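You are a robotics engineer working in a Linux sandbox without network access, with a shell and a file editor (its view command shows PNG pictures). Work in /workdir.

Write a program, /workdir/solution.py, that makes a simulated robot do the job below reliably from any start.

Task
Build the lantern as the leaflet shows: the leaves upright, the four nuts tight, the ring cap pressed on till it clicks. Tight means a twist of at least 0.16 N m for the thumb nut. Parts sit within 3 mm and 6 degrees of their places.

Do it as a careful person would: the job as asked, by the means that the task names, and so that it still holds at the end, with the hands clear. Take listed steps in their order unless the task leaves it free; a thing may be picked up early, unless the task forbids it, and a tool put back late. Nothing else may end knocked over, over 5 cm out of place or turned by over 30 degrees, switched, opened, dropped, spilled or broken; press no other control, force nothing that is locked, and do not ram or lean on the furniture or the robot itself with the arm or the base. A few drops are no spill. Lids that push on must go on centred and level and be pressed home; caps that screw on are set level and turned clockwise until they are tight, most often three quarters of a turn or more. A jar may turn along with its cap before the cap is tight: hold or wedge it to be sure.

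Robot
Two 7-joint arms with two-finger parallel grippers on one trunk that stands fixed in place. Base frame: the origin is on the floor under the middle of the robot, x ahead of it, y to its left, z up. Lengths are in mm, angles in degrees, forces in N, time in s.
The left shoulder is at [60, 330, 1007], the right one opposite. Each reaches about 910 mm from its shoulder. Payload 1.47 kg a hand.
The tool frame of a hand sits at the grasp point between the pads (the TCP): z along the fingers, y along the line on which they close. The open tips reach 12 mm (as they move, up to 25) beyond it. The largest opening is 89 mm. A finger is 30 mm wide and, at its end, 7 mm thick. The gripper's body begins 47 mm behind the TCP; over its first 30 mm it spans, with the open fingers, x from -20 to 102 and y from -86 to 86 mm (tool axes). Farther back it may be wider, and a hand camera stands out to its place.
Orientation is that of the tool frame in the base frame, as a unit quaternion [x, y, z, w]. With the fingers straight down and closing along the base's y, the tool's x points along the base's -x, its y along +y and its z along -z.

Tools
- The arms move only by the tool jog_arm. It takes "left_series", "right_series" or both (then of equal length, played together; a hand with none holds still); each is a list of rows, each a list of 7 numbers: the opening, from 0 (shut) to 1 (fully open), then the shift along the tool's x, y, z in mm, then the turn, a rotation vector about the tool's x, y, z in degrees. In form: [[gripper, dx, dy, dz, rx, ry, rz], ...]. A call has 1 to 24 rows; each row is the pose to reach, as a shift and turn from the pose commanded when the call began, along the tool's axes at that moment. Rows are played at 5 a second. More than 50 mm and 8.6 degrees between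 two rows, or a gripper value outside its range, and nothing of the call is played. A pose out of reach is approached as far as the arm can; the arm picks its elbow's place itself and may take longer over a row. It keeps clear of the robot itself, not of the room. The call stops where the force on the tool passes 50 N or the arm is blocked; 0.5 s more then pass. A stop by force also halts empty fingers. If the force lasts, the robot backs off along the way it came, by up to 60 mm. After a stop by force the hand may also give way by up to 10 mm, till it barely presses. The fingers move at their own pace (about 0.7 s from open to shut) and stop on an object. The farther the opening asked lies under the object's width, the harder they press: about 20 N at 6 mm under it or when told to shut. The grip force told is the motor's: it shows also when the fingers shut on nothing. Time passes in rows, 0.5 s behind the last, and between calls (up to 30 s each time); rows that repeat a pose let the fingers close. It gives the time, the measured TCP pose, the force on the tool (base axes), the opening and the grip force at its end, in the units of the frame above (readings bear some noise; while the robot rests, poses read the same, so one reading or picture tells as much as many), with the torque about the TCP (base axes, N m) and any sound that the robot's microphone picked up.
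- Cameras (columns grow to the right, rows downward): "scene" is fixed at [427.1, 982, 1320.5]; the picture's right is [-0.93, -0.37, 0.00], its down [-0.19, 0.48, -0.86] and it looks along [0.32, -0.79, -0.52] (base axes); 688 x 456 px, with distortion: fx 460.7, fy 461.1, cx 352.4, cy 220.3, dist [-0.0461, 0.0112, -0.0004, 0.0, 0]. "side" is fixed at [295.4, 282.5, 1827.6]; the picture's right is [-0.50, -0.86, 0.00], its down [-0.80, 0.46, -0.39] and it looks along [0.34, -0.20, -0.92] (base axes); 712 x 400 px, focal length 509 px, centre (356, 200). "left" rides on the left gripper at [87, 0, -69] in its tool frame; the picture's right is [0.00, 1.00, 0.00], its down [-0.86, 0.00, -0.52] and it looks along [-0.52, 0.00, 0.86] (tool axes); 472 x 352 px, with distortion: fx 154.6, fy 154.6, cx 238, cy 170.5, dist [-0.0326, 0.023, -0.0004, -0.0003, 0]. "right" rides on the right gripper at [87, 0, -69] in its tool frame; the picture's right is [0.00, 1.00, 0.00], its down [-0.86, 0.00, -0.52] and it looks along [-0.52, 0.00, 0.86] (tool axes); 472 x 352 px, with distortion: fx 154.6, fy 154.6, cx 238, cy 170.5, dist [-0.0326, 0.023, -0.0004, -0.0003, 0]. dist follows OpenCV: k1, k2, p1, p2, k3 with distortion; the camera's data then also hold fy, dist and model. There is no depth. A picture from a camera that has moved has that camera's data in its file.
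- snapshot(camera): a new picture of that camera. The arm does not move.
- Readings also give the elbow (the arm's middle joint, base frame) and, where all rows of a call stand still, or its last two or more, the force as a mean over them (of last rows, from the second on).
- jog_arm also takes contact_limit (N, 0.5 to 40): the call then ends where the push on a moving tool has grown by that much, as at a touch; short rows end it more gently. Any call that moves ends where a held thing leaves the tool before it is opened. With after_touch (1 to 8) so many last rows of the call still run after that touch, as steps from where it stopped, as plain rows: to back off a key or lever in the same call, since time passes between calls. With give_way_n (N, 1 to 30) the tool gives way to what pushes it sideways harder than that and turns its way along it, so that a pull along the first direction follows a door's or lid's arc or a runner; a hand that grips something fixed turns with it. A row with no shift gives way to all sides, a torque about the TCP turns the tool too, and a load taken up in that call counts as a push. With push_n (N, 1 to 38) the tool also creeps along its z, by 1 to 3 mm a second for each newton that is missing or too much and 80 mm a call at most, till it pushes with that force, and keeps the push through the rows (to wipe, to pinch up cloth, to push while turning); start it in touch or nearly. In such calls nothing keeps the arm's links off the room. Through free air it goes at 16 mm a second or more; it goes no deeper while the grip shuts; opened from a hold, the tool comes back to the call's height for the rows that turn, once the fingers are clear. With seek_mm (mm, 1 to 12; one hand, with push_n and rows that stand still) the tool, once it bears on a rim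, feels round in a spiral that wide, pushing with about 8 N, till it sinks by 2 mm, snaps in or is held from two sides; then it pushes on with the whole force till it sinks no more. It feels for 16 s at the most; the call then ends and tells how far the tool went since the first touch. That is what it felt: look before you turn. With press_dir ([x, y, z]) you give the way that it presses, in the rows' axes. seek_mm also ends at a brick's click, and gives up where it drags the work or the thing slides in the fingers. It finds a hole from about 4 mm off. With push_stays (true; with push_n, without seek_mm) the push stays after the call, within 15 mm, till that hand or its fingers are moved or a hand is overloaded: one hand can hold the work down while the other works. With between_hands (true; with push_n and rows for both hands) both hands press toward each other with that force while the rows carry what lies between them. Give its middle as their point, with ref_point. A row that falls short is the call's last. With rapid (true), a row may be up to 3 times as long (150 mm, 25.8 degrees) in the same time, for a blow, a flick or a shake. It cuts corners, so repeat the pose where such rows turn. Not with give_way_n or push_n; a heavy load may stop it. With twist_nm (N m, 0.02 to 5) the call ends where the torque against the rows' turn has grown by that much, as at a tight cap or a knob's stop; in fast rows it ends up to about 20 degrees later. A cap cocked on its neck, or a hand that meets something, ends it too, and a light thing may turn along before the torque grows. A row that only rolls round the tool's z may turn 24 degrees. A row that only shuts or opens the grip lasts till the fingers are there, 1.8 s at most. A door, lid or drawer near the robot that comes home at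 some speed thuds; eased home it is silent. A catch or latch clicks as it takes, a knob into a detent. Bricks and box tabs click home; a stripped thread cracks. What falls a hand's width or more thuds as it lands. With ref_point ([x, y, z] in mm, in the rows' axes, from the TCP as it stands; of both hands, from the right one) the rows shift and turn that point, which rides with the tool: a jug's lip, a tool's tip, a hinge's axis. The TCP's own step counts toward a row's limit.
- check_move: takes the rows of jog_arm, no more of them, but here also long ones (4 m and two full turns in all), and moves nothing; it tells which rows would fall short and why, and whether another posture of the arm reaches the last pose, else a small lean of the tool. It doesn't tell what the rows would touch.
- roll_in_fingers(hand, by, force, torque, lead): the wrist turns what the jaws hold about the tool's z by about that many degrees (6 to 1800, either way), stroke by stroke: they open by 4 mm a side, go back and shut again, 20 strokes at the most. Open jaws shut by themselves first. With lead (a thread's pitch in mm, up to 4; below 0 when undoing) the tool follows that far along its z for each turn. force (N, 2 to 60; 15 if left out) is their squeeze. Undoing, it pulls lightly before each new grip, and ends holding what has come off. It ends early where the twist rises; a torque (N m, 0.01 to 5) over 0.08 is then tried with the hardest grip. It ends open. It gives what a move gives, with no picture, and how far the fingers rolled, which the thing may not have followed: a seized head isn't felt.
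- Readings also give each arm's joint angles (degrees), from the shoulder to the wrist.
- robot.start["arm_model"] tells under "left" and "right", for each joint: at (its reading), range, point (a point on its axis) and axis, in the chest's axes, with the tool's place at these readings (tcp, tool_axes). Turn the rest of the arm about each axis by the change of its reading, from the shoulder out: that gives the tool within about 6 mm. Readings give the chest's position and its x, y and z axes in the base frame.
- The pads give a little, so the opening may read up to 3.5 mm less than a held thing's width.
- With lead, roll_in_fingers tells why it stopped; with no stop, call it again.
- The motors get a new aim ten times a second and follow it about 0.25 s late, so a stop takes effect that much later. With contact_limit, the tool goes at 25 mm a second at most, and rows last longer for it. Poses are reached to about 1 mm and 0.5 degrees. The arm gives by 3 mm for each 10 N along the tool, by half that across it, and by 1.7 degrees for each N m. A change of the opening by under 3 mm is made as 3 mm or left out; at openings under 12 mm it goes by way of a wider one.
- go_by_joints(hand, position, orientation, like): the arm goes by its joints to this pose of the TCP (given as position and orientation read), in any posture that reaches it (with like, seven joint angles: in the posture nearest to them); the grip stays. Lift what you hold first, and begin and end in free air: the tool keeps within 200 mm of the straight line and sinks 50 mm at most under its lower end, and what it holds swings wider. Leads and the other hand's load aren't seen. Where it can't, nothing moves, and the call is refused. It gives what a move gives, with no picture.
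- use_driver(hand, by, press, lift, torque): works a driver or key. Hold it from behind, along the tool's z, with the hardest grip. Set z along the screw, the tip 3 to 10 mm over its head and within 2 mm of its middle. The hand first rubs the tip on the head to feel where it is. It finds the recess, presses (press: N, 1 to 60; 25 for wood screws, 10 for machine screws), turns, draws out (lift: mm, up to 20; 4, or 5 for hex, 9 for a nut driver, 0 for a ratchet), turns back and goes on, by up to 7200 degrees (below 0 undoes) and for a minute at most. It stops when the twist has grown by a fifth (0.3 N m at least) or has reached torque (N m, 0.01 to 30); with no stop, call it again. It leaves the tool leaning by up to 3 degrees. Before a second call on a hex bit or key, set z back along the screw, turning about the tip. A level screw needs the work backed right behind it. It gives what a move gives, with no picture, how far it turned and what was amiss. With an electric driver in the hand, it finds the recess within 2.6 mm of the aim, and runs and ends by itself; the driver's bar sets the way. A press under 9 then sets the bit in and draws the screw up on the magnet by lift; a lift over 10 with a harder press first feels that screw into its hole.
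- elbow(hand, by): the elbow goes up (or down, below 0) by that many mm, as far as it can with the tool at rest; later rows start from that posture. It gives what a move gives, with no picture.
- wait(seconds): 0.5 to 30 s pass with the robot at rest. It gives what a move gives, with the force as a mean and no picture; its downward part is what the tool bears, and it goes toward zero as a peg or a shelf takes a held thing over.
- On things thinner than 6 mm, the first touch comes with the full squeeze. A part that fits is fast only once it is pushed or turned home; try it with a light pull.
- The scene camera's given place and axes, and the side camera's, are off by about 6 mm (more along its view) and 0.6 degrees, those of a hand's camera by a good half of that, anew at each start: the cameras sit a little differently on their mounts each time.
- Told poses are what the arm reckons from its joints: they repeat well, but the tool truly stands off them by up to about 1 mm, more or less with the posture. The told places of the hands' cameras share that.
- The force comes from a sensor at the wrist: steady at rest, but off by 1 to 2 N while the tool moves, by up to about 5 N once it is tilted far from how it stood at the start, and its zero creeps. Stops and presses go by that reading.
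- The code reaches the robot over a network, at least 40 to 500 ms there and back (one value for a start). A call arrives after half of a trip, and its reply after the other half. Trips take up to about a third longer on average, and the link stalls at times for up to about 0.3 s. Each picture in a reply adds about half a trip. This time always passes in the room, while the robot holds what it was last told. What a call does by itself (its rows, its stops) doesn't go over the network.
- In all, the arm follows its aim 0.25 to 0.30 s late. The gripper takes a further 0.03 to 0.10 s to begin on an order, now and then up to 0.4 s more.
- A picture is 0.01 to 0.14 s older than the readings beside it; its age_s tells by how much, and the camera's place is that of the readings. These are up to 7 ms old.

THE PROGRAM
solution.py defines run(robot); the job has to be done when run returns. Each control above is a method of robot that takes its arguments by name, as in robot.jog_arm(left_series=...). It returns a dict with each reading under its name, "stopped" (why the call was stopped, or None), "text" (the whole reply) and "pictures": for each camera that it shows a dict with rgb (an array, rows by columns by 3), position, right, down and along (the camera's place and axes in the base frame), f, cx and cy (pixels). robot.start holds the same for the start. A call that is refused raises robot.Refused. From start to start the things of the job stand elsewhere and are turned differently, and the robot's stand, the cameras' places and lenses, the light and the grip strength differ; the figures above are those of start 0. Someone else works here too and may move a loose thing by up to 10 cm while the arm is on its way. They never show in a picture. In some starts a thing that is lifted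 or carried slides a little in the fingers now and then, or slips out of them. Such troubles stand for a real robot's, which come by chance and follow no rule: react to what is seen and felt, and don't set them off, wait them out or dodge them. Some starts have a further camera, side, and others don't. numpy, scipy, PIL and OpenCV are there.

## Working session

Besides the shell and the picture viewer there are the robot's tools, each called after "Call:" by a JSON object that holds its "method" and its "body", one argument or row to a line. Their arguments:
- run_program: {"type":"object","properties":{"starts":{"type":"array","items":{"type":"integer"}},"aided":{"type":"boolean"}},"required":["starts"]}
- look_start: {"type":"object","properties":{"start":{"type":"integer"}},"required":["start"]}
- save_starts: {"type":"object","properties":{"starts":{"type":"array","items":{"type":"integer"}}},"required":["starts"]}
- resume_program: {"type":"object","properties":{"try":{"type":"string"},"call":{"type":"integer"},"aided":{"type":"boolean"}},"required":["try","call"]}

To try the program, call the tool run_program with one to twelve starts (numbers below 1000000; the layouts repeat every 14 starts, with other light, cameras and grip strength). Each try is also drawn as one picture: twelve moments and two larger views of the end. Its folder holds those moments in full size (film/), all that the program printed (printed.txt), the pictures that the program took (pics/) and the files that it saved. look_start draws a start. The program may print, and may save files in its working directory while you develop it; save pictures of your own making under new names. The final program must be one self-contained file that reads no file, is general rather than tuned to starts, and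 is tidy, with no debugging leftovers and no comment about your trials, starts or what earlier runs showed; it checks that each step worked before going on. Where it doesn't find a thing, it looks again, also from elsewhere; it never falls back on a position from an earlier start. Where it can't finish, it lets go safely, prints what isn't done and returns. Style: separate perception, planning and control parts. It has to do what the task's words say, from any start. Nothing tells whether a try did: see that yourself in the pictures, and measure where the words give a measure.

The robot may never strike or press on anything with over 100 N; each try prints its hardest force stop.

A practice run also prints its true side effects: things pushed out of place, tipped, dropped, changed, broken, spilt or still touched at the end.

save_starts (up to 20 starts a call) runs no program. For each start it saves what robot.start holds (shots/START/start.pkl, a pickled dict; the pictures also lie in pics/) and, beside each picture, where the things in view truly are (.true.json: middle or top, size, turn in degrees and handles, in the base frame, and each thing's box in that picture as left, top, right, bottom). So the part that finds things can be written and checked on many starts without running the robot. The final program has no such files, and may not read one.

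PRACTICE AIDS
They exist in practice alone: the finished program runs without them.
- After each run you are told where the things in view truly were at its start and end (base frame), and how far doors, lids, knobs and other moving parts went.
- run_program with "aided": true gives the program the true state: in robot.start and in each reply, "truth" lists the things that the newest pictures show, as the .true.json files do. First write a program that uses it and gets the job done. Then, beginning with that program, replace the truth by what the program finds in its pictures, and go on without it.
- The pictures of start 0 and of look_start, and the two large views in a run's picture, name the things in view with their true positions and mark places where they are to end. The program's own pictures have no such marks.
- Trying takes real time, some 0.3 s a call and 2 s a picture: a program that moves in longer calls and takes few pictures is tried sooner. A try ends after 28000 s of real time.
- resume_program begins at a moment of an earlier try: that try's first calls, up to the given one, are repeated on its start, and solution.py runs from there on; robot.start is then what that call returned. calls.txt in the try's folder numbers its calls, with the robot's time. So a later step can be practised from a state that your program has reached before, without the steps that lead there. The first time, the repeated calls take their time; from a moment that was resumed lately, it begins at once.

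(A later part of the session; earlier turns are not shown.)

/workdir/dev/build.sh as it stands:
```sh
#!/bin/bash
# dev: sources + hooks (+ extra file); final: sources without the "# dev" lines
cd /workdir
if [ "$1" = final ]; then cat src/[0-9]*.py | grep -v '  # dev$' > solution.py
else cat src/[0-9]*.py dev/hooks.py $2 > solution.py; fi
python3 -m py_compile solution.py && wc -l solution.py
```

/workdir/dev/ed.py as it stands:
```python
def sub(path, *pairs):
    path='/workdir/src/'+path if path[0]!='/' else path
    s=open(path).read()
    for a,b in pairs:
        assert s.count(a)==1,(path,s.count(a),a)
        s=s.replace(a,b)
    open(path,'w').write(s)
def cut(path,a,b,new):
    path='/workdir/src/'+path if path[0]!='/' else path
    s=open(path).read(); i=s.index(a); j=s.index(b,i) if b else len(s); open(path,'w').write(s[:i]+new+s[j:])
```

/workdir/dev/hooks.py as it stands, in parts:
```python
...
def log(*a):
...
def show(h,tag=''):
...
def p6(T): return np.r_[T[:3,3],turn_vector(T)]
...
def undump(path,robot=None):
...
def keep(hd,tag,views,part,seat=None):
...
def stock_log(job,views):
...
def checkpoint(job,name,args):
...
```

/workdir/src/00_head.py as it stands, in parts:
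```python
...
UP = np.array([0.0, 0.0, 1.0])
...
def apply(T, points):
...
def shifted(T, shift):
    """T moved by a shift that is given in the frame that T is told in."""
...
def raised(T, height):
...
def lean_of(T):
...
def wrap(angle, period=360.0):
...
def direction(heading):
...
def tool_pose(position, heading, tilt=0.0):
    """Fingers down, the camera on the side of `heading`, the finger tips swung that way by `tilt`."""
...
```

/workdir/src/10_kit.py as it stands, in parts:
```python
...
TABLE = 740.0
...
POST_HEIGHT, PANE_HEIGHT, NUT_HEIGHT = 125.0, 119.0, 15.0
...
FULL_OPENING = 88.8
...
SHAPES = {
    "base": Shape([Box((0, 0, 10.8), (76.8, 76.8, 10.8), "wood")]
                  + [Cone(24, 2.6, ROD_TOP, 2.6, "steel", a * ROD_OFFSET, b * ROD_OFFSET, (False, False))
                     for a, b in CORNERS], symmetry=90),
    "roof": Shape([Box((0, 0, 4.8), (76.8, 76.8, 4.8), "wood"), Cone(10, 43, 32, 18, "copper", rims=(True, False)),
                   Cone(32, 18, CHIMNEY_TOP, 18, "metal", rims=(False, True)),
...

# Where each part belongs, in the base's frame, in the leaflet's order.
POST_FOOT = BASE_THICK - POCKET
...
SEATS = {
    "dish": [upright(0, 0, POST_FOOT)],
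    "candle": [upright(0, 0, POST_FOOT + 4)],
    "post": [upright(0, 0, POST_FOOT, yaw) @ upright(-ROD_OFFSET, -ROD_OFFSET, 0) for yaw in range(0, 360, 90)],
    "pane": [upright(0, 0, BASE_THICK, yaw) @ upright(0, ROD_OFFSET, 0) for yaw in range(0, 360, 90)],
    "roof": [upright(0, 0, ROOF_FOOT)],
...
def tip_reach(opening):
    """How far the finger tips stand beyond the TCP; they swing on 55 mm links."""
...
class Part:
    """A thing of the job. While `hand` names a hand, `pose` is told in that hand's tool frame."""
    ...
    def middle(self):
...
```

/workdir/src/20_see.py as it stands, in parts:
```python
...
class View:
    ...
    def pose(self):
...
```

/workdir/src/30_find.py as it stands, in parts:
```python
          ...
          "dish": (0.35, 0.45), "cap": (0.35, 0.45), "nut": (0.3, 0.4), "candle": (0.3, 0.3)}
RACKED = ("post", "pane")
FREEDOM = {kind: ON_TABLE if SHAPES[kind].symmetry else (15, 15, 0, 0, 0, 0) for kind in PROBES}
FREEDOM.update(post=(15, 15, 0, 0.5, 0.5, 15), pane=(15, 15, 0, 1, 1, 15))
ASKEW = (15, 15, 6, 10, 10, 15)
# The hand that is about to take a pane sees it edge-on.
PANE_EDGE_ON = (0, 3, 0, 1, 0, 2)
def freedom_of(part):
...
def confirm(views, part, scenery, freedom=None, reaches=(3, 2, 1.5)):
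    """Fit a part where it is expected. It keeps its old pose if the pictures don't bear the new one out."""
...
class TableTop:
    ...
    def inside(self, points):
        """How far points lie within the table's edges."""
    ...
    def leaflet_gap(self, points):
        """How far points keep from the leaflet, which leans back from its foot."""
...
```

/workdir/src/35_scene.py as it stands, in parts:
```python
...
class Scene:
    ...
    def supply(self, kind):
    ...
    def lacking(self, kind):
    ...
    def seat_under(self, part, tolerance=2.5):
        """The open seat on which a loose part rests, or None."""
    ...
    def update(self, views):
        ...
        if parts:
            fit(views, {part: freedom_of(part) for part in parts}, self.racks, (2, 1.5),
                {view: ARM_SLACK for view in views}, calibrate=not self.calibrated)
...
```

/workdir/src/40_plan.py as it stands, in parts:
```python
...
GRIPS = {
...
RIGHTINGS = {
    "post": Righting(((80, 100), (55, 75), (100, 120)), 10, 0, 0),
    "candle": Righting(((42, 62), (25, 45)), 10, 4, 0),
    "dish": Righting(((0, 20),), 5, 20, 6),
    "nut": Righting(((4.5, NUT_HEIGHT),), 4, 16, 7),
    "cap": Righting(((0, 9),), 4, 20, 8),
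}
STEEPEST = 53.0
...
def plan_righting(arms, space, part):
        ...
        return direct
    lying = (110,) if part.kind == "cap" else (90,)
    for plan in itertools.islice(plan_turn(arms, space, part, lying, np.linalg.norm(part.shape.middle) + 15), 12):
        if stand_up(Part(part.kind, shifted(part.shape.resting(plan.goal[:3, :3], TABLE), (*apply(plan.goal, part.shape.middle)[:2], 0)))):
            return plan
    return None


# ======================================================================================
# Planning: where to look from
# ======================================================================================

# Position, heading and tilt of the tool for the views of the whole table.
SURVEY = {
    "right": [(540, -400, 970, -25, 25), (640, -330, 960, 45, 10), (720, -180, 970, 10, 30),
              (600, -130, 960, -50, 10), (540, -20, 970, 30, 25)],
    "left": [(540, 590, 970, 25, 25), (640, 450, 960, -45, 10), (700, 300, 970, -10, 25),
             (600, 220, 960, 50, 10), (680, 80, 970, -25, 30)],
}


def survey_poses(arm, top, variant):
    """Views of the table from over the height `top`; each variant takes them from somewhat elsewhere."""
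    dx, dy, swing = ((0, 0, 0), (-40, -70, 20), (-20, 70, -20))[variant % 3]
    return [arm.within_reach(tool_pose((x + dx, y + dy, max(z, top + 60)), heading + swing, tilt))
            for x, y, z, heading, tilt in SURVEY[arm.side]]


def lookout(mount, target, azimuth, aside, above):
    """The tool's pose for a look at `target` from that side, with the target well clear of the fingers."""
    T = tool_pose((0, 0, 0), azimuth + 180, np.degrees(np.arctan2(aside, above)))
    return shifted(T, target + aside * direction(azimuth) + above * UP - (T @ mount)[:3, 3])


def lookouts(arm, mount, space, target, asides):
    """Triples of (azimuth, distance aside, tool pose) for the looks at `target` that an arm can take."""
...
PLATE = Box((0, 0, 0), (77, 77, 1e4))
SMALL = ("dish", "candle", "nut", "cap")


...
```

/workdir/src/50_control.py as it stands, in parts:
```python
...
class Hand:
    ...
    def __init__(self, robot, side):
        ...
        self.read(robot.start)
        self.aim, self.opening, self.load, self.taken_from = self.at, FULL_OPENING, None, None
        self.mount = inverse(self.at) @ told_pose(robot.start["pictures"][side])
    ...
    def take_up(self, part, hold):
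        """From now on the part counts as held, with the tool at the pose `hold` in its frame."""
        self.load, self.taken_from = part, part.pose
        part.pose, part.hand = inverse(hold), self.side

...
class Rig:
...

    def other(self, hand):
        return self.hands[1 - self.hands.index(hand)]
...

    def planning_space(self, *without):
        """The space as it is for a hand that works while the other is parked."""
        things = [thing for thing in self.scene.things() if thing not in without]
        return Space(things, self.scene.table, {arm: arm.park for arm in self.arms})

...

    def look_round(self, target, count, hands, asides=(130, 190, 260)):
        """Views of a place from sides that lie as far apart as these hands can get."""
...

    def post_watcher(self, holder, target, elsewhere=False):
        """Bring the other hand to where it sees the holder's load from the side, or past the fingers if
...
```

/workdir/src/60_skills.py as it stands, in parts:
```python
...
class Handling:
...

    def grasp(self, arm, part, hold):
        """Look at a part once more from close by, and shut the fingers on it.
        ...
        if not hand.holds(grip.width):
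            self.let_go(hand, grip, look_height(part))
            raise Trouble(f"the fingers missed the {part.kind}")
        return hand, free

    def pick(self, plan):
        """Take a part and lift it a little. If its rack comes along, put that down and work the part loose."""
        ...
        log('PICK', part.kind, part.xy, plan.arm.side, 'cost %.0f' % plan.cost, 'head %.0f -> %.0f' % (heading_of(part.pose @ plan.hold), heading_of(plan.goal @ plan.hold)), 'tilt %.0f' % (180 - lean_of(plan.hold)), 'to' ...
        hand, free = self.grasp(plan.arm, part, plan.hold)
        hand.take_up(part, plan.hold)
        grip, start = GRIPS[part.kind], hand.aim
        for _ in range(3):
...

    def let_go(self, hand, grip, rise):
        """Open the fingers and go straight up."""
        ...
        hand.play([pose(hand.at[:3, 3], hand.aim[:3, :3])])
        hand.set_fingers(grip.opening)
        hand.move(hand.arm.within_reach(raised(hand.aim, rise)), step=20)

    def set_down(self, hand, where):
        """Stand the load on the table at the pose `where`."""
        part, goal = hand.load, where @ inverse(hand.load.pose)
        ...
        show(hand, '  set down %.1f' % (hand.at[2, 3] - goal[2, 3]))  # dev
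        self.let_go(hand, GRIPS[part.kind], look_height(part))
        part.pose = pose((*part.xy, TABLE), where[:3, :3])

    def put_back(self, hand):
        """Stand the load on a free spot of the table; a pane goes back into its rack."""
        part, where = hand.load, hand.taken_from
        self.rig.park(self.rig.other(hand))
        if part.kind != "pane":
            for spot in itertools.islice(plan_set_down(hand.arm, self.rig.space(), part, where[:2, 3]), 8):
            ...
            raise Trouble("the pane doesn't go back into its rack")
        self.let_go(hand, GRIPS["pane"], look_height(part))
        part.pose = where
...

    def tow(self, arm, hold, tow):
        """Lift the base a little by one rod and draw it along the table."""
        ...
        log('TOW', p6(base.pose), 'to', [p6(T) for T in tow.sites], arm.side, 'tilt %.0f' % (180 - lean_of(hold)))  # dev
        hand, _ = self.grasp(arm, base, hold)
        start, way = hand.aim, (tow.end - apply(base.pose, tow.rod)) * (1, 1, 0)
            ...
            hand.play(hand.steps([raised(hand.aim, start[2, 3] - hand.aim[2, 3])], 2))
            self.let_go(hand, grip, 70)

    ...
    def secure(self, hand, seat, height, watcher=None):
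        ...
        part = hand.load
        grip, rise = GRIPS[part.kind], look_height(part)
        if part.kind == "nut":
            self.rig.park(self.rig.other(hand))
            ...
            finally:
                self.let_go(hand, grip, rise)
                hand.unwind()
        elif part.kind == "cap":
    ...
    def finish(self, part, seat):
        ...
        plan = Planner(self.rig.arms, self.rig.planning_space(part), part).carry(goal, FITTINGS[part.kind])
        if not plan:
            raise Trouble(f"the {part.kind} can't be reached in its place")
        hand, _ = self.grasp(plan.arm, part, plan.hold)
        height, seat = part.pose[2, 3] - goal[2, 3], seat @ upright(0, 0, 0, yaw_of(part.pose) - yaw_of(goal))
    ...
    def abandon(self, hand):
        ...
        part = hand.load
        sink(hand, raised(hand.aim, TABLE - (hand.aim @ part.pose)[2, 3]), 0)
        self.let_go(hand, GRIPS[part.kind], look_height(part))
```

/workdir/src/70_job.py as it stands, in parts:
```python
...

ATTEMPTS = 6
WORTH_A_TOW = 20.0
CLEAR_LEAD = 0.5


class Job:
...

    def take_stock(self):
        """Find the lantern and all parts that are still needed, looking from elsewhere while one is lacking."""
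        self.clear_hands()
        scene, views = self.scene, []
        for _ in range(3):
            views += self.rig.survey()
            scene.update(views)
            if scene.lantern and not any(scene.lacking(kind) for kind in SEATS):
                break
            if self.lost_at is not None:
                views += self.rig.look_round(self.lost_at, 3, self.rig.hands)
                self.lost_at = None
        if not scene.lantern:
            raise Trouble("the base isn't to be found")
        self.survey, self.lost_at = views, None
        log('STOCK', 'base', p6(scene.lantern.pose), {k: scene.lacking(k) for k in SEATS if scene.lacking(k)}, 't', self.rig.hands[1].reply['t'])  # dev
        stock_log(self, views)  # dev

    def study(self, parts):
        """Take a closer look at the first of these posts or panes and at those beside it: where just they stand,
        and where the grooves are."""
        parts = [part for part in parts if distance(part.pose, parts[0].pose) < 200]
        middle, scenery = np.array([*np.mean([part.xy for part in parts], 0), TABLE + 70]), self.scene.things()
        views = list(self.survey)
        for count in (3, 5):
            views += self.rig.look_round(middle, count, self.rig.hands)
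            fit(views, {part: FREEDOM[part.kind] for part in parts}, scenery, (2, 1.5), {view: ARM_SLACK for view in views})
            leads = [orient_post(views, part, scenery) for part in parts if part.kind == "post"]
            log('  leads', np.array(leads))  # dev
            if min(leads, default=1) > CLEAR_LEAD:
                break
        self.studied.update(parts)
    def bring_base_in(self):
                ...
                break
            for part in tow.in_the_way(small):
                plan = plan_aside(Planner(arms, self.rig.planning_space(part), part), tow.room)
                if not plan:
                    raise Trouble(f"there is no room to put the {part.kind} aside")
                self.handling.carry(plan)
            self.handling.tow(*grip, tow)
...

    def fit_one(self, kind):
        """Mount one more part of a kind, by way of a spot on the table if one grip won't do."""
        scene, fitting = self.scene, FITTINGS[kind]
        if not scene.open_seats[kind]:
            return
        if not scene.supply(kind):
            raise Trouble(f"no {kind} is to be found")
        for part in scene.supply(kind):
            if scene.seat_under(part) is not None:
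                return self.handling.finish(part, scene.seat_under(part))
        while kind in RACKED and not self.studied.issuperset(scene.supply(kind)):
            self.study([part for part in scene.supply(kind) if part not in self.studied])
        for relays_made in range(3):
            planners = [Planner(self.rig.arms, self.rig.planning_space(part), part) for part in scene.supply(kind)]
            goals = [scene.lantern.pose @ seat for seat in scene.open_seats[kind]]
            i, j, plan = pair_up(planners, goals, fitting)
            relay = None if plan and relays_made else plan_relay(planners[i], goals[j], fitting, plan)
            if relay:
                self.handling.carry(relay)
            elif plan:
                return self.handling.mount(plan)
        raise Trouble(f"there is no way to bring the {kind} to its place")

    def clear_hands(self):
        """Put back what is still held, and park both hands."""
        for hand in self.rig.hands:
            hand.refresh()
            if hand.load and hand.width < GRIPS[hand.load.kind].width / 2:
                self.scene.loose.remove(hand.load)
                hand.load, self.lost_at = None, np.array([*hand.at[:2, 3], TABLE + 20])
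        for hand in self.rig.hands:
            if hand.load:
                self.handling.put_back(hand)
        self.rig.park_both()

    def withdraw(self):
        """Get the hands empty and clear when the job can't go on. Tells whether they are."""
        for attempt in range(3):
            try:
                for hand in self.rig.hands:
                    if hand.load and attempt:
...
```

```bash
cd /workdir && cat > /tmp/e6.py <<'EOF'
exec(open('/workdir/dev/ed.py').read())
sub('40_plan.py',
('''    "post": Righting(((80, 100), (55, 75), (100, 120)), 10, 0, 0),
    "candle": Righting(((42, 62), (25, 45)), 10, 4, 0),
    "dish": Righting(((0, 20),), 5, 20, 6),
    "nut": Righting(((4.5, NUT_HEIGHT),), 4, 16, 7),
    "cap": Righting(((0, 9),), 4, 20, 8),
''','''    "post": Righting(((86, 94), (60, 68), (108, 116)), 10, 0, 1),
    "candle": Righting(((42, 62), (25, 45)), 10, 4, 2),
    "dish": Righting(((0, 20),), 5, 20, 10),
    "nut": Righting(((4.5, NUT_HEIGHT),), 4, 16, 12),
    "cap": Righting(((0, 9),), 4, 20, 10),
'''),
('''    lying = (110,) if part.kind == "cap" else (90,)
''','''    lying = {"cap": (110,), "nut": (90, 100)}.get(part.kind, (90,))
'''),
('''            return plan
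    return None


# ======================================================================================
# Planning: where to look from''','''            return plan
    return None


def plan_drag(arms, space, part, length=60.0):
    """A plan to slide a low part out into the open with the shut fingers pressed on it:
    the arm, the tool's pose as it touches the part, and the shift. Or None."""
    skin = apply(part.pose, part.shape.skin)
    top = np.array([*part.middle[:2], skin[np.linalg.norm(skin[:, :2] - part.middle[:2], axis=1) < 14, 2].max()])
    walls = KDTree(np.vstack([space.points[space.points[:, 2] > skin[:, 2].min() + 3], [[0, 0, 0]]]))
    room = lambda shift: min(walls.query(skin + shift)[0].min(), 50)
    options = []
    for shift in (length * direction(heading) for heading in range(0, 360, 20)):
        end = top + shift
        if (min(room(share * shift) for share in np.linspace(0.1, 1, 10)) > min(room(0), 6) - 1
                and space.table.inside(end) > part.shape.radius + 35 and space.table.leaflet_gap(end[None])[0] > 80):
            cost = 50 - room(shift) + 0.5 * max(min(arm.range_to(end) for arm in arms) - 620, 0)
            options.append((cost, shift))
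    for _, shift in sorted(options, key=lambda option: option[0]):
        touches = []
        for arm, heading, tilt in itertools.product(arms, range(0, 360, 30), (0, 15, 30, 45)):
            T = tool_pose(top, heading, tilt) @ pose((PAD_HALF_WIDTH * (tilt > 0), 0, -tip_reach(0)))
            touches.append((0.3 * tilt + sum(visit_cost(arm, space, shifted(T, s), 0, 30) for s in (0 * shift, shift)), arm, T))
        cost, arm, T = min(touches, key=lambda touch: touch[0])
        if cost < np.inf:
            return arm, T, shift
    return None


# ======================================================================================
# Planning: where to look from'''))
cut('50_control.py','    def look_round(self','    def post_watcher(','''    def look_round(self, options, count):
        """Views from sides that lie as far apart as the hands can get. `options` gives the looks that an arm can take."""
        views, azimuths, space = [], [], self.planning_space()
        options = [(hand, *option) for hand in self.hands for option in options(hand.arm, hand.mount, space)]
        while options and len(views) < count:
            spread = lambda azimuth: min([abs(wrap(azimuth - used)) for used in azimuths] or [abs(wrap(azimuth - 180))])
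            hand, azimuth, _, T = options.pop(np.argmax([min(spread(option[1]), 110) - 0.3 * option[2] for option in options]))
            self.park(self.other(hand))
            hand.opening = FULL_OPENING
            if self.route(hand, T):
                self.travel(hand, T)
                views.append(self.look(hand))
                azimuths.append(azimuth)
        return views

    def look_at(self, target, count=3):
        return self.look_round(lambda *setting: lookouts(*setting, target, (130, 190, 260)), count)

    def examine(self, part):
        if part.kind not in SMALL:
            return self.look_at(part.middle)
        return self.look_round(lambda *setting: close_lookouts(*setting, part), 3)

''')
sub('50_control.py',('''    def planning_space(self, *without):
        """The space as it is for a hand that works while the other is parked."""
        things = [thing for thing in self.scene.things() if thing not in without]
''','''    def planning_space(self, *without):
        """The space as it is for a hand that works while the other is parked."""
        things = [thing for thing in self.scene.things() if not thing.hand and thing not in without]
'''))
cut('60_skills.py','    def grasp(self, arm','    def pick(self','''    def grasp(self, arm, part, hold, opening):
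        """Look at a part once more from close by, and shut the fingers on it.
        Gives the hand, and the force that it read while it was empty."""
        hand, grip = self.rig.hand_of(arm), GRIPS[part.kind]
        back = look_height(part) * (UP if part.fallen else part.pose[:3, 2])
        hand.opening = opening
        self.rig.go_alone(hand, shifted(part.pose @ hold, back))
        view = self.rig.look(hand)
        keep(self, 'pre_' + part.kind, [view], part)  # dev
        if not confirm([view], part, self.scene.things(), PANE_EDGE_ON if part.kind == "pane" else None, (6, 3, 1.5, 1.5)):
            self.leave(hand, part)
            raise Trouble(f"the {part.kind} isn't where it was")
        goal = part.pose @ hold
        hand.ease(shifted(goal, back), goal)
        free, hand.heard_snap = hand.force, False
        hand.set_fingers(0)
        show(hand, '  shut')  # dev
        if not hand.holds(grip.width):
            self.let_go(hand, opening, back[2])
            self.leave(hand, part)
            raise Trouble(f"the fingers missed the {part.kind}")
        return hand, free

    def leave(self, hand, part):
        """Go away from a part that will have to be found anew."""
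        self.rig.park(hand)
        self.scene.loose = [other for other in self.scene.loose if other is not part]

''')
sub('50_control.py',('''    def other(self, hand):''','''    def hand_of(self, arm):
        return self.hands[self.arms.index(arm)]

    def other(self, hand):'''),
('''self.load, self.taken_from = part, part.pose
''','''self.load, self.taken_as = part, Part(part.kind, part.pose)
'''),('''self.load, self.taken_from = self.at''','''self.load, self.taken_as = self.at'''))
sub('60_skills.py',
('''self.grasp(plan.arm, part, plan.hold)
        hand.take_up(part, plan.hold)
        grip, start''','''self.grasp(plan.arm, part, plan.hold, plan.opening)
        hand.take_up(part, plan.hold)
        grip, start'''),
('''        self.let_go(hand, grip, look_height(part))
        raise Trouble(f"the {part.kind} is stuck''','''        self.let_go(hand, plan.opening, look_height(part))
        raise Trouble(f"the {part.kind} is stuck'''),
('''    def let_go(self, hand, grip, rise):''','''    def let_go(self, hand, opening, rise):'''),
('''        hand.set_fingers(grip.opening)
''','''        hand.set_fingers(opening)
'''),
('''        """Stand the load on the table at the pose `where`."""''','''        """Put the load down at the pose `where`."""'''),
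('''        self.let_go(hand, GRIPS[part.kind], look_height(part))
        part.pose = pose((*part.xy, TABLE), where[:3, :3])
''','''        self.let_go(hand, GRIPS[part.kind].opening, look_height(part))
        part.pose = pose((*part.xy, where[2, 3]), where[:3, :3])
'''),
('''a pane goes back into its rack."""
        part, where = hand.load, hand.taken_from
        self.rig.park(self.rig.other(hand))
''','''a pane goes back into its rack, a fallen part where it lay."""
        part, where = hand.load, hand.taken_as.pose
        self.rig.park(self.rig.other(hand))
        if hand.taken_as.fallen:
            return self.set_down(hand, where)
'''),
('''self.let_go(hand, GRIPS["pane"], look''','''self.let_go(hand, GRIPS["pane"].opening, look'''),
('''    def tow(self, arm, hold, tow):''','''    def turn_over(self, plan):
        """Take a fallen part and put it down another way up."""
        hand = self.pick(plan)
        self.set_down(hand, plan.goal)
        self.leave(hand, plan.part)

    def drag(self, part, arm, touch, shift):
        """Press the shut fingers lightly on a part and slide it along."""
        hand = self.rig.hand_of(arm)
        log('DRAG', part.kind, part.middle, shift, 'tilt %.0f' % (180 - lean_of(touch)))  # dev
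        hand.opening = 0
        self.rig.go_alone(hand, raised(touch, 30))
        try:
            if sink(hand, touch, 0) is not None:
                show(hand, '  on it')  # dev
                hand.play(hand.steps([shifted(hand.aim, shift)], 3), contact_limit=12.0)
                show(hand, '  dragged')  # dev
        finally:
            hand.move(raised(hand.aim, 30), step=10)
        part.pose = shifted(part.pose, (hand.at[:3, 3] - touch[:3, 3]) * (1, 1, 0))
        self.leave(hand, part)

    def tow(self, arm, hold, tow):'''),
('''self.grasp(arm, base, hold)''','''self.grasp(arm, base, hold, grip.opening)'''),
('''self.let_go(hand, grip, 70)''','''self.let_go(hand, grip.opening, 70)'''),
('''        grip, rise = GRIPS[part.kind], look_height(part)
''','''        opening, rise = GRIPS[part.kind].opening, look_height(part)
'''),
('''                self.let_go(hand, grip, rise)
                hand.unwind()''','''                self.let_go(hand, opening, rise)
                hand.unwind()'''),
('''            self.let_go(hand, grip, rise)
            done = True''','''            self.let_go(hand, opening, rise)
            done = True'''),
('''            self.let_go(hand, grip, rise)
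            views''','''            self.let_go(hand, opening, rise)
            views'''),
('''self.grasp(plan.arm, part, plan.hold)
        height''','''self.grasp(plan.arm, part, plan.hold, plan.opening)
        height'''),
('''(hand.aim @ part.pose)[2, 3]), 0)
        self.let_go(hand, GRIPS[part.kind], look''','''(hand.aim @ part.pose)[2, 3]), 0)
        self.let_go(hand, GRIPS[part.kind].opening, look'''))
cut('70_job.py','    def take_stock(self):','    def study(','''    def take_stock(self):
        """Find the lantern and all parts that are still needed, looking from elsewhere while one is lacking."""
        self.clear_hands()
        scene, views, examined = self.scene, [], []
        for _ in range(3):
            views += self.rig.survey()
            self.follow_up(scene.update(views), views, examined)
            if scene.lantern and not any(scene.lacking(kind) for kind in SEATS):
                break
            if self.lost_at is not None:
                views += self.rig.look_at(self.lost_at)
                self.lost_at = None
        if not scene.lantern:
            raise Trouble("the base isn't to be found")
        self.survey, self.lost_at = views, None
        log('STOCK', 'base', p6(scene.lantern.pose), {k: scene.lacking(k) for k in SEATS if scene.lacking(k)}, 't', self.rig.hands[1].reply['t'])  # dev
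        stock_log(self, views)  # dev

    def follow_up(self, leads, views, examined):
        """Look closely at parts that seem to be at new places, and judge them anew. Adds to `views` and `examined`."""
        while leads and len(examined) < MOST_CLOSE_LOOKS:
            part = leads.pop(0)
            if all(np.linalg.norm(part.middle - place) > 35 for place in examined):
                log('EXAMINE', part.kind, part.middle, 'lean %.0f' % lean_of(part.pose))  # dev
                views += self.rig.examine(part)
                examined.append(part.middle)
                self.scene.loose = [other for other in self.scene.loose if other is not part]
                if self.scene.lacking(part.kind):
                    leads = self.scene.search(views, part.kind) + [lead for lead in leads if lead.kind != part.kind or lead in self.scene.loose]

''')
cut('70_job.py','    def fit_one(self, kind):','    def clear_hands(','''    def fit_one(self, kind):
        """Mount one more part of a kind. What has fallen is stood up first."""
        scene = self.scene
        for _ in range(MOST_RIGHTINGS):
            if not scene.open_seats[kind]:
                return
            for part in scene.supply(kind):
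                if scene.seat_under(part) is not None:
                    return self.handling.finish(part, scene.seat_under(part))
            if not self.stand_one_up(kind):
                if self.mount_one(kind):
                    return
                if not self.drag_one_clear(kind):
                    break
            self.take_stock()
        raise Trouble(f"there is no way to bring the {kind} to its place" if scene.supply(kind) else f"no {kind} is to be found")

    def stand_one_up(self, kind):
        """Stand a fallen part of a kind up, or get it one step nearer to that. Tells whether one could be taken."""
        for part in self.scene.supply(kind):
            plan = part.fallen and kind in RIGHTINGS and plan_righting(self.rig.arms, self.rig.planning_space(part), part)
            if plan:
                self.handling.turn_over(plan)
                return True
        return False

    def drag_one_clear(self, kind):
        """Slide a part that the fingers can't get round out into the open. Tells whether there was one."""
        for part in self.scene.supply(kind):
            plan = (part.fallen or kind in ("nut", "dish")) and plan_drag(self.rig.arms, self.rig.planning_space(part), part)
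            if plan:
                self.handling.drag(part, *plan)
                return True
        return False

    def mount_one(self, kind):
        """Mount a part that stands, by way of a spot on the table if one grip won't do. Tells whether there was a way."""
        scene, fitting = self.scene, FITTINGS[kind]
        parts = [part for part in scene.supply(kind) if not part.fallen]
        while kind in RACKED and not self.studied.issuperset(parts):
            self.study([part for part in parts if part not in self.studied])
        for relays_made in range(3 if parts else 0):
            planners = [Planner(self.rig.arms, self.rig.planning_space(part), part) for part in parts]
            goals = [scene.lantern.pose @ seat for seat in scene.open_seats[kind]]
            i, j, plan = pair_up(planners, goals, fitting)
            relay = None if plan and relays_made else plan_relay(planners[i], goals[j], fitting, plan)
            if not relay:
                return bool(plan) and self.handling.mount(plan) is None
            self.handling.carry(relay)
        return False

''')
sub('70_job.py',('''            if not relay:
                return bool(plan) and self.handling.mount(plan) is None
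            self.handling.carry(relay)
''','''            if relay:
                self.handling.carry(relay)
            elif plan:
                self.handling.mount(plan)
                return True
'''),
('''ATTEMPTS = 6
''','''ATTEMPTS = 6
MOST_RIGHTINGS = 6
MOST_CLOSE_LOOKS = 5
'''),
('''self.rig.look_round(middle, count, self.rig.hands)''','''self.rig.look_at(middle, count)'''),
('''{part: FREEDOM[part.kind] for part in parts}''','''{part: freedom_of(part) for part in parts}'''),
('''            for part in tow.in_the_way(small):
                plan = plan_aside(Planner(arms, self.rig.planning_space(part), part), tow.room)
''','''            for part in tow.in_the_way(small):
                if part.fallen and self.stand_one_up(part.kind):
                    raise Trouble(f"the {part.kind} had to be stood up first")
                plan = plan_aside(Planner(arms, self.rig.planning_space(part), part), tow.room)
'''))
sub('10_kit.py',('''# Where each part belongs''','''RACKED = ("post", "pane")
SMALL = ("dish", "candle", "nut", "cap")

# Where each part belongs'''))
sub('30_find.py',('''RACKED = ("post", "pane")
''',''))
sub('40_plan.py',('''SMALL = ("dish", "candle", "nut", "cap")
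''',''))
sub('/workdir/dev/t_right.py',("        desc=","        if not plan:\n            dr=plan_drag(arms,sp,part); print(s,part.kind,part.middle.round(0),'lean %.0f'%lean_of(part.pose),'%.0fs'%(time.time()-t0),'DRAG',dr and (dr[0].side,p6(dr[1]),dr[2])); continue\n        desc="))
EOF
python3 /tmp/e6.py; export OMP_NUM_THREADS=1; (timeout 560 python3 dev/t_right.py post > /tmp/o1 2>&1 & timeout 560 python3 dev/t_right.py candle,cap,nut 51 52 70 71 74 81 > /tmp/o2 2>&1; wait); cat /tmp/o1 /tmp/o2; tail -n 2 runs/019_start71/calls.txt; ls runs/019_start71
```

```text
42 post [ 618. -273.  769.] lean 90 3s right cost 45 open 40 | take head -77 tilt -45 twist -79 spare 89 | put head 0 tilt 45 twist 3 spare 211 at [ 735. -360.  865.] lean 180
47 post [ 618. -285.  764.] lean 100 4s right cost 30 open 54 | take head 86 tilt 55 twist 85 spare 204 | put head -0 tilt -28 twist 2 spare 93 at [ 540. -345.  865.] lean 180
47 post [ 742. -244.  757.] lean 86 2s right cost 37 open 40 | take head -42 tilt 45 twist -53 spare 147 | put head -0 tilt -41 twist 0 spare 39 at [ 540. -330.  740.] lean 0
51 post [592. -26. 751.] lean 90 2s left cost 26 open 40 | take head -9 tilt 52 twist 25 spare 218 | put head 60 tilt -38 twist 65 spare 139 at [540. 270. 740.] lean 0
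52 post [ 759. -154.  758.] lean 85 4s right cost 17 open 40 | take head -8 tilt 38 twist -23 spare 122 | put head 90 tilt -47 twist 80 spare 151 at [ 555. -255.  740.] lean 0
71 post [ 824. -247.  751.] lean 90 1s DRAG ('right', array([ 817.18, -246.89,  791.37,  166.3 ,    0.  ,   68.88]), array([ 56.38, -20.52,   0.  ]))
74 post [ 645. -422.  770.] lean 90 2s right cost 41 open 40 | take head 33 tilt 52 twist 44 spare 257 | put head 0 tilt -38 twist 3 spare 46 at [ 540. -360.  865.] lean 180
76 post [ 735. -227.  764.] lean 102 2s right cost 26 open 40 | take head 5 tilt 45 twist -4 spare 184 | put head -0 tilt -33 twist 7 spare 72 at [ 540. -390.  865.] lean 180
77 post [ 736. -199.  764.] lean 100 2s right cost 35 open 40 | take head 84 tilt 45 twist 74 spare 56 | put head 0 tilt -35 twist -2 spare 68 at [ 540. -315.  865.] lean 180
81 post [616. -26. 752.] lean 90 1s left cost 22 open 40 | take head -76 tilt 52 twist -45 spare 184 | put head -90 tilt -38 twist -77 spare 166 at [540. 240. 740.] lean 0
51 nut [576. 267. 769.] lean 90 3s left cost 24 open 49 | take head -5 tilt -32 twist 1 spare 47 | put head -0 tilt 52 twist 2 spare 358 at [554. 315. 741.] lean 8
52 candle [809. 163. 780.] lean 90 1s DRAG None
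70 cap [763. 171. 759.] lean 114 1s DRAG ('left', array([763.89, 170.37, 816.7 , 139.3 , -80.43,  37.33]), array([-45.96,  38.57,   0.  ]))
70 candle [510.  85. 760.] lean 90 3s left cost 37 open 64 | take head -8 tilt -38 twist 20 spare 40 | put head -30 tilt 52 twist -0 spare 264 at [585.  30. 740.] lean 0
71 nut [729. 319. 751.] lean 90 1s DRAG ('left', array([728.66, 319.25, 787.08,  90.  , 155.88,   0.  ]), array([-56.38,  20.52,   0.  ]))
71 nut [589. 282. 745.] lean 180 6s left cost 23 open 42 | take head 0 tilt 52 twist 5 spare 327 | put head 60 tilt -28 twist 58 spare 152 at [545. 338. 757.] lean 100
74 nut [746. 171. 745.] lean 180 6s left cost 37 open 42 | take head 0 tilt 52 twist 13 spare 165 | put head 30 tilt -28 twist 22 spare 111 at [533. 395. 757.] lean 100
74 nut [676. -64. 745.] lean 180 3s right cost 24 open 42 | take head 30 tilt 52 twist 7 spare 198 | put head 30 tilt -28 twist 1 spare 41 at [533. -70. 757.] lean 100
74 candle [765. 457. 761.] lean 89 2s left cost 13 open 64 | take head 5 tilt 52 twist -5 spare 165 | put head 30 tilt -37 twist 19 spare 67 at [540. 420. 740.] lean 0
81 nut [644. 324. 751.] lean 90 2s DRAG ('left', array([636.96, 323.73, 790.57, 166.3 ,   0.  ,  68.88]), array([-45.96,  38.57,   0.  ]))
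148 397.7 s go_by_joints
149 399.2 s wait
c01.pkl
calls.txt
drops.pkl
film
film.png
log.txt
pics
printed.txt
solution.py
v001_stock.pkl
v002_pre_post.pkl
v003_pre_pane.pkl
v004_pre_nut.pkl
v005_pre_candle.pkl
v006_pre_cap.pkl
v007_pre_nut.pkl
```

```bash
cd /workdir && cat > /tmp/e7.py <<'EOF'
exec(open('/workdir/dev/ed.py').read())
sub('40_plan.py',
('''def plan_drag(arms, space, part, length=60.0):''','''def plan_drag(arms, space, part):'''),
('''    for shift in (length * direction(heading) for heading in range(0, 360, 20)):
        end = top + shift
        if (min(room(share * shift) for share in np.linspace(0.1, 1, 10)) > min(room(0), 6) - 1
''','''    for length, heading in itertools.product((50, 90, 140), range(0, 360, 10)):
        shift = length * direction(heading)
        end = top + shift
        if (min(room(share * shift) for share in np.linspace(0.05, 1, length // 6)) > min(room(0), 6) - 1
'''),
('''            cost = 50 - room(shift) + 0.5 * max(min(arm.range_to(end) for arm in arms) - 620, 0)
            options.append((cost, shift))
    for _, shift in sorted(options, key=lambda option: option[0]):
''','''            far = min(arm.range_to(end) for arm in arms)
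            options.append((0.1 * length - room(shift) + 0.3 * max(far - 620, 0) + 1.5 * max(far - 750, 0), shift))
    for _, shift in sorted(options, key=lambda option: option[0])[:20]:
'''))
EOF
python3 /tmp/e7.py; cat > dev/e_right.py <<'EOF'

import glob
def old_job(robot):
    for f in glob.glob('/workdir/runs/019_start*/log.txt'):
        last=[l for l in open(f) if l.startswith('== c01')]
        if last and abs(float(last[0].split()[-1])-robot.start['t'])<0.06:
            job=undump(f.replace('log.txt','c01.pkl'),robot); log('RESUMED',f)
            for p in job.scene.things(): p.shape=SHAPES[p.kind]
            return job
def run(robot):
    try:
        job=old_job(robot); sc=job.scene
        job.take_stock()
        for kind in ('candle','nut','cap','post'):
            for _ in range(5):
                if not any(p.fallen for p in sc.supply(kind)): break
                try:
                    if not job.stand_one_up(kind):
                        keepers=[p for p in sc.supply(kind) if not p.fallen]; sc.loose=[p for p in sc.loose if p.fallen]+[p for p in sc.loose if not p.fallen]
                        if kind=='post' or not job.drag_one_clear(kind): log('NO PLAN',kind); break
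                except Trouble as e: log('TROUBLE',e)
                job.take_stock()
        job.survey=[]; checkpoint(job,'righted',())
    except Exception: log(traceback.format_exc()); raise
EOF
dev/build.sh dev dev/e_right.py; for s in 70 71 73 74 75 76 77 79 81; do echo $s $(tail -n 1 runs/019_start$s/calls.txt) $(grep '== c01' runs/019_start$s/log.txt); done
```

```text
2642 solution.py
70 149 349.2 s wait == c01 dropped () t 349.2
71 149 399.2 s wait == c01 dropped () t 399.2
73 151 412.7 s wait == c01 dropped () t 412.7
74 149 359.4 s wait == c01 dropped () t 359.4
75 151 398.2 s wait == c01 dropped () t 398.2
76 144 311.3 s wait == c01 dropped () t 311.3
77 141 341.8 s wait == c01 dropped () t 341.8
79 145 358.1 s wait == c01 dropped () t 358.1
81 147 343.0 s wait == c01 dropped () t 343.0
```

Call:
{"method": "resume_program", "body": {
  "try": "019_start71",
  "call": 149,
  "aided": true
}}

```text
start 71: the program ran to its end; ended at 2083 s after 488 calls; force stops 0; side effects: ln cap on the floor; picture: runs/020_start71/film.png
truly, at the start (base frame, mm): lantern base middle [716.0, 207.0, 822.0], turned -170.0 degrees; candle dish middle [616.0, 603.0, 750.0], turned -146.0 degrees; lantern candle middle [510.0, 205.0, 778.0], turned -144.0 degrees; corner post middle [686.0, -229.0, 808.0], turned 103.0 degrees; leaf pane middle [736.0, 563.0, 805.0], turned 3.0 degrees; corner post middle [701.0, -293.0, 808.0], turned 103.0 degrees; leaf pane middle [738.0, 515.0, 805.0], turned 3.0 degrees; corner post middle [758.0, -212.0, 808.0], turned 103.0 degrees; leaf pane middle [740.0, 467.0, 805.0], turned 3.0 degrees; corner post middle [773.0, -277.0, 808.0], turned 103.0 degrees; leaf pane middle [742.0, 419.0, 805.0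], turned 3.0 degrees; lantern roof middle [741.0, -65.0, 774.0], turned -96.0 degrees; ring cap middle [551.0, 499.0, 767.0], turned 60.0 degrees; thumb nut middle [588.0, 290.0, 748.0], turned -49.0 degrees; thumb nut middle [599.0, 139.0, 748.0], turned -95.0 degrees; thumb nut middle [553.0, 118.0, 748.0], turned 99.0 degrees
truly, at the end (base frame, mm): lantern base middle [716.0, 207.0, 822.0], turned -170.0 degrees; candle dish middle [616.0, 603.0, 750.0], turned -146.0 degrees; lantern candle middle [515.0, 218.0, 778.0], turned -145.0 degrees; corner post middle [686.0, -229.0, 808.0], turned 103.0 degrees; leaf pane middle [736.0, 563.0, 805.0], turned 3.0 degrees; corner post middle [700.0, -293.0, 808.0], turned 103.0 degrees; leaf pane middle [738.0, 515.0, 805.0], turned 3.0 degrees; corner post middle [823.0, -246.0, 752.0], turned 22.0 degrees; leaf pane middle [740.0, 467.0, 805.0], turned 3.0 degrees; corner post middle [773.0, -277.0, 808.0], turned 103.0 degrees; leaf pane middle [744.0, 422.0, 813.0], turned 2.0 degrees; lantern roof middle [741.0, -65.0, 774.0], turned -96.0 degrees; ring cap middle [-114.0, 724.0, 27.0], turned 136.0 degrees; thumb nut middle [567.0, 248.0, 748.0], turned -124.0 degrees; thumb nut middle [599.0, 139.0, 748.0], turned -95.0 degrees; thumb nut middle [549.0, 455.0, 748.0], turned -26.0 degrees
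```

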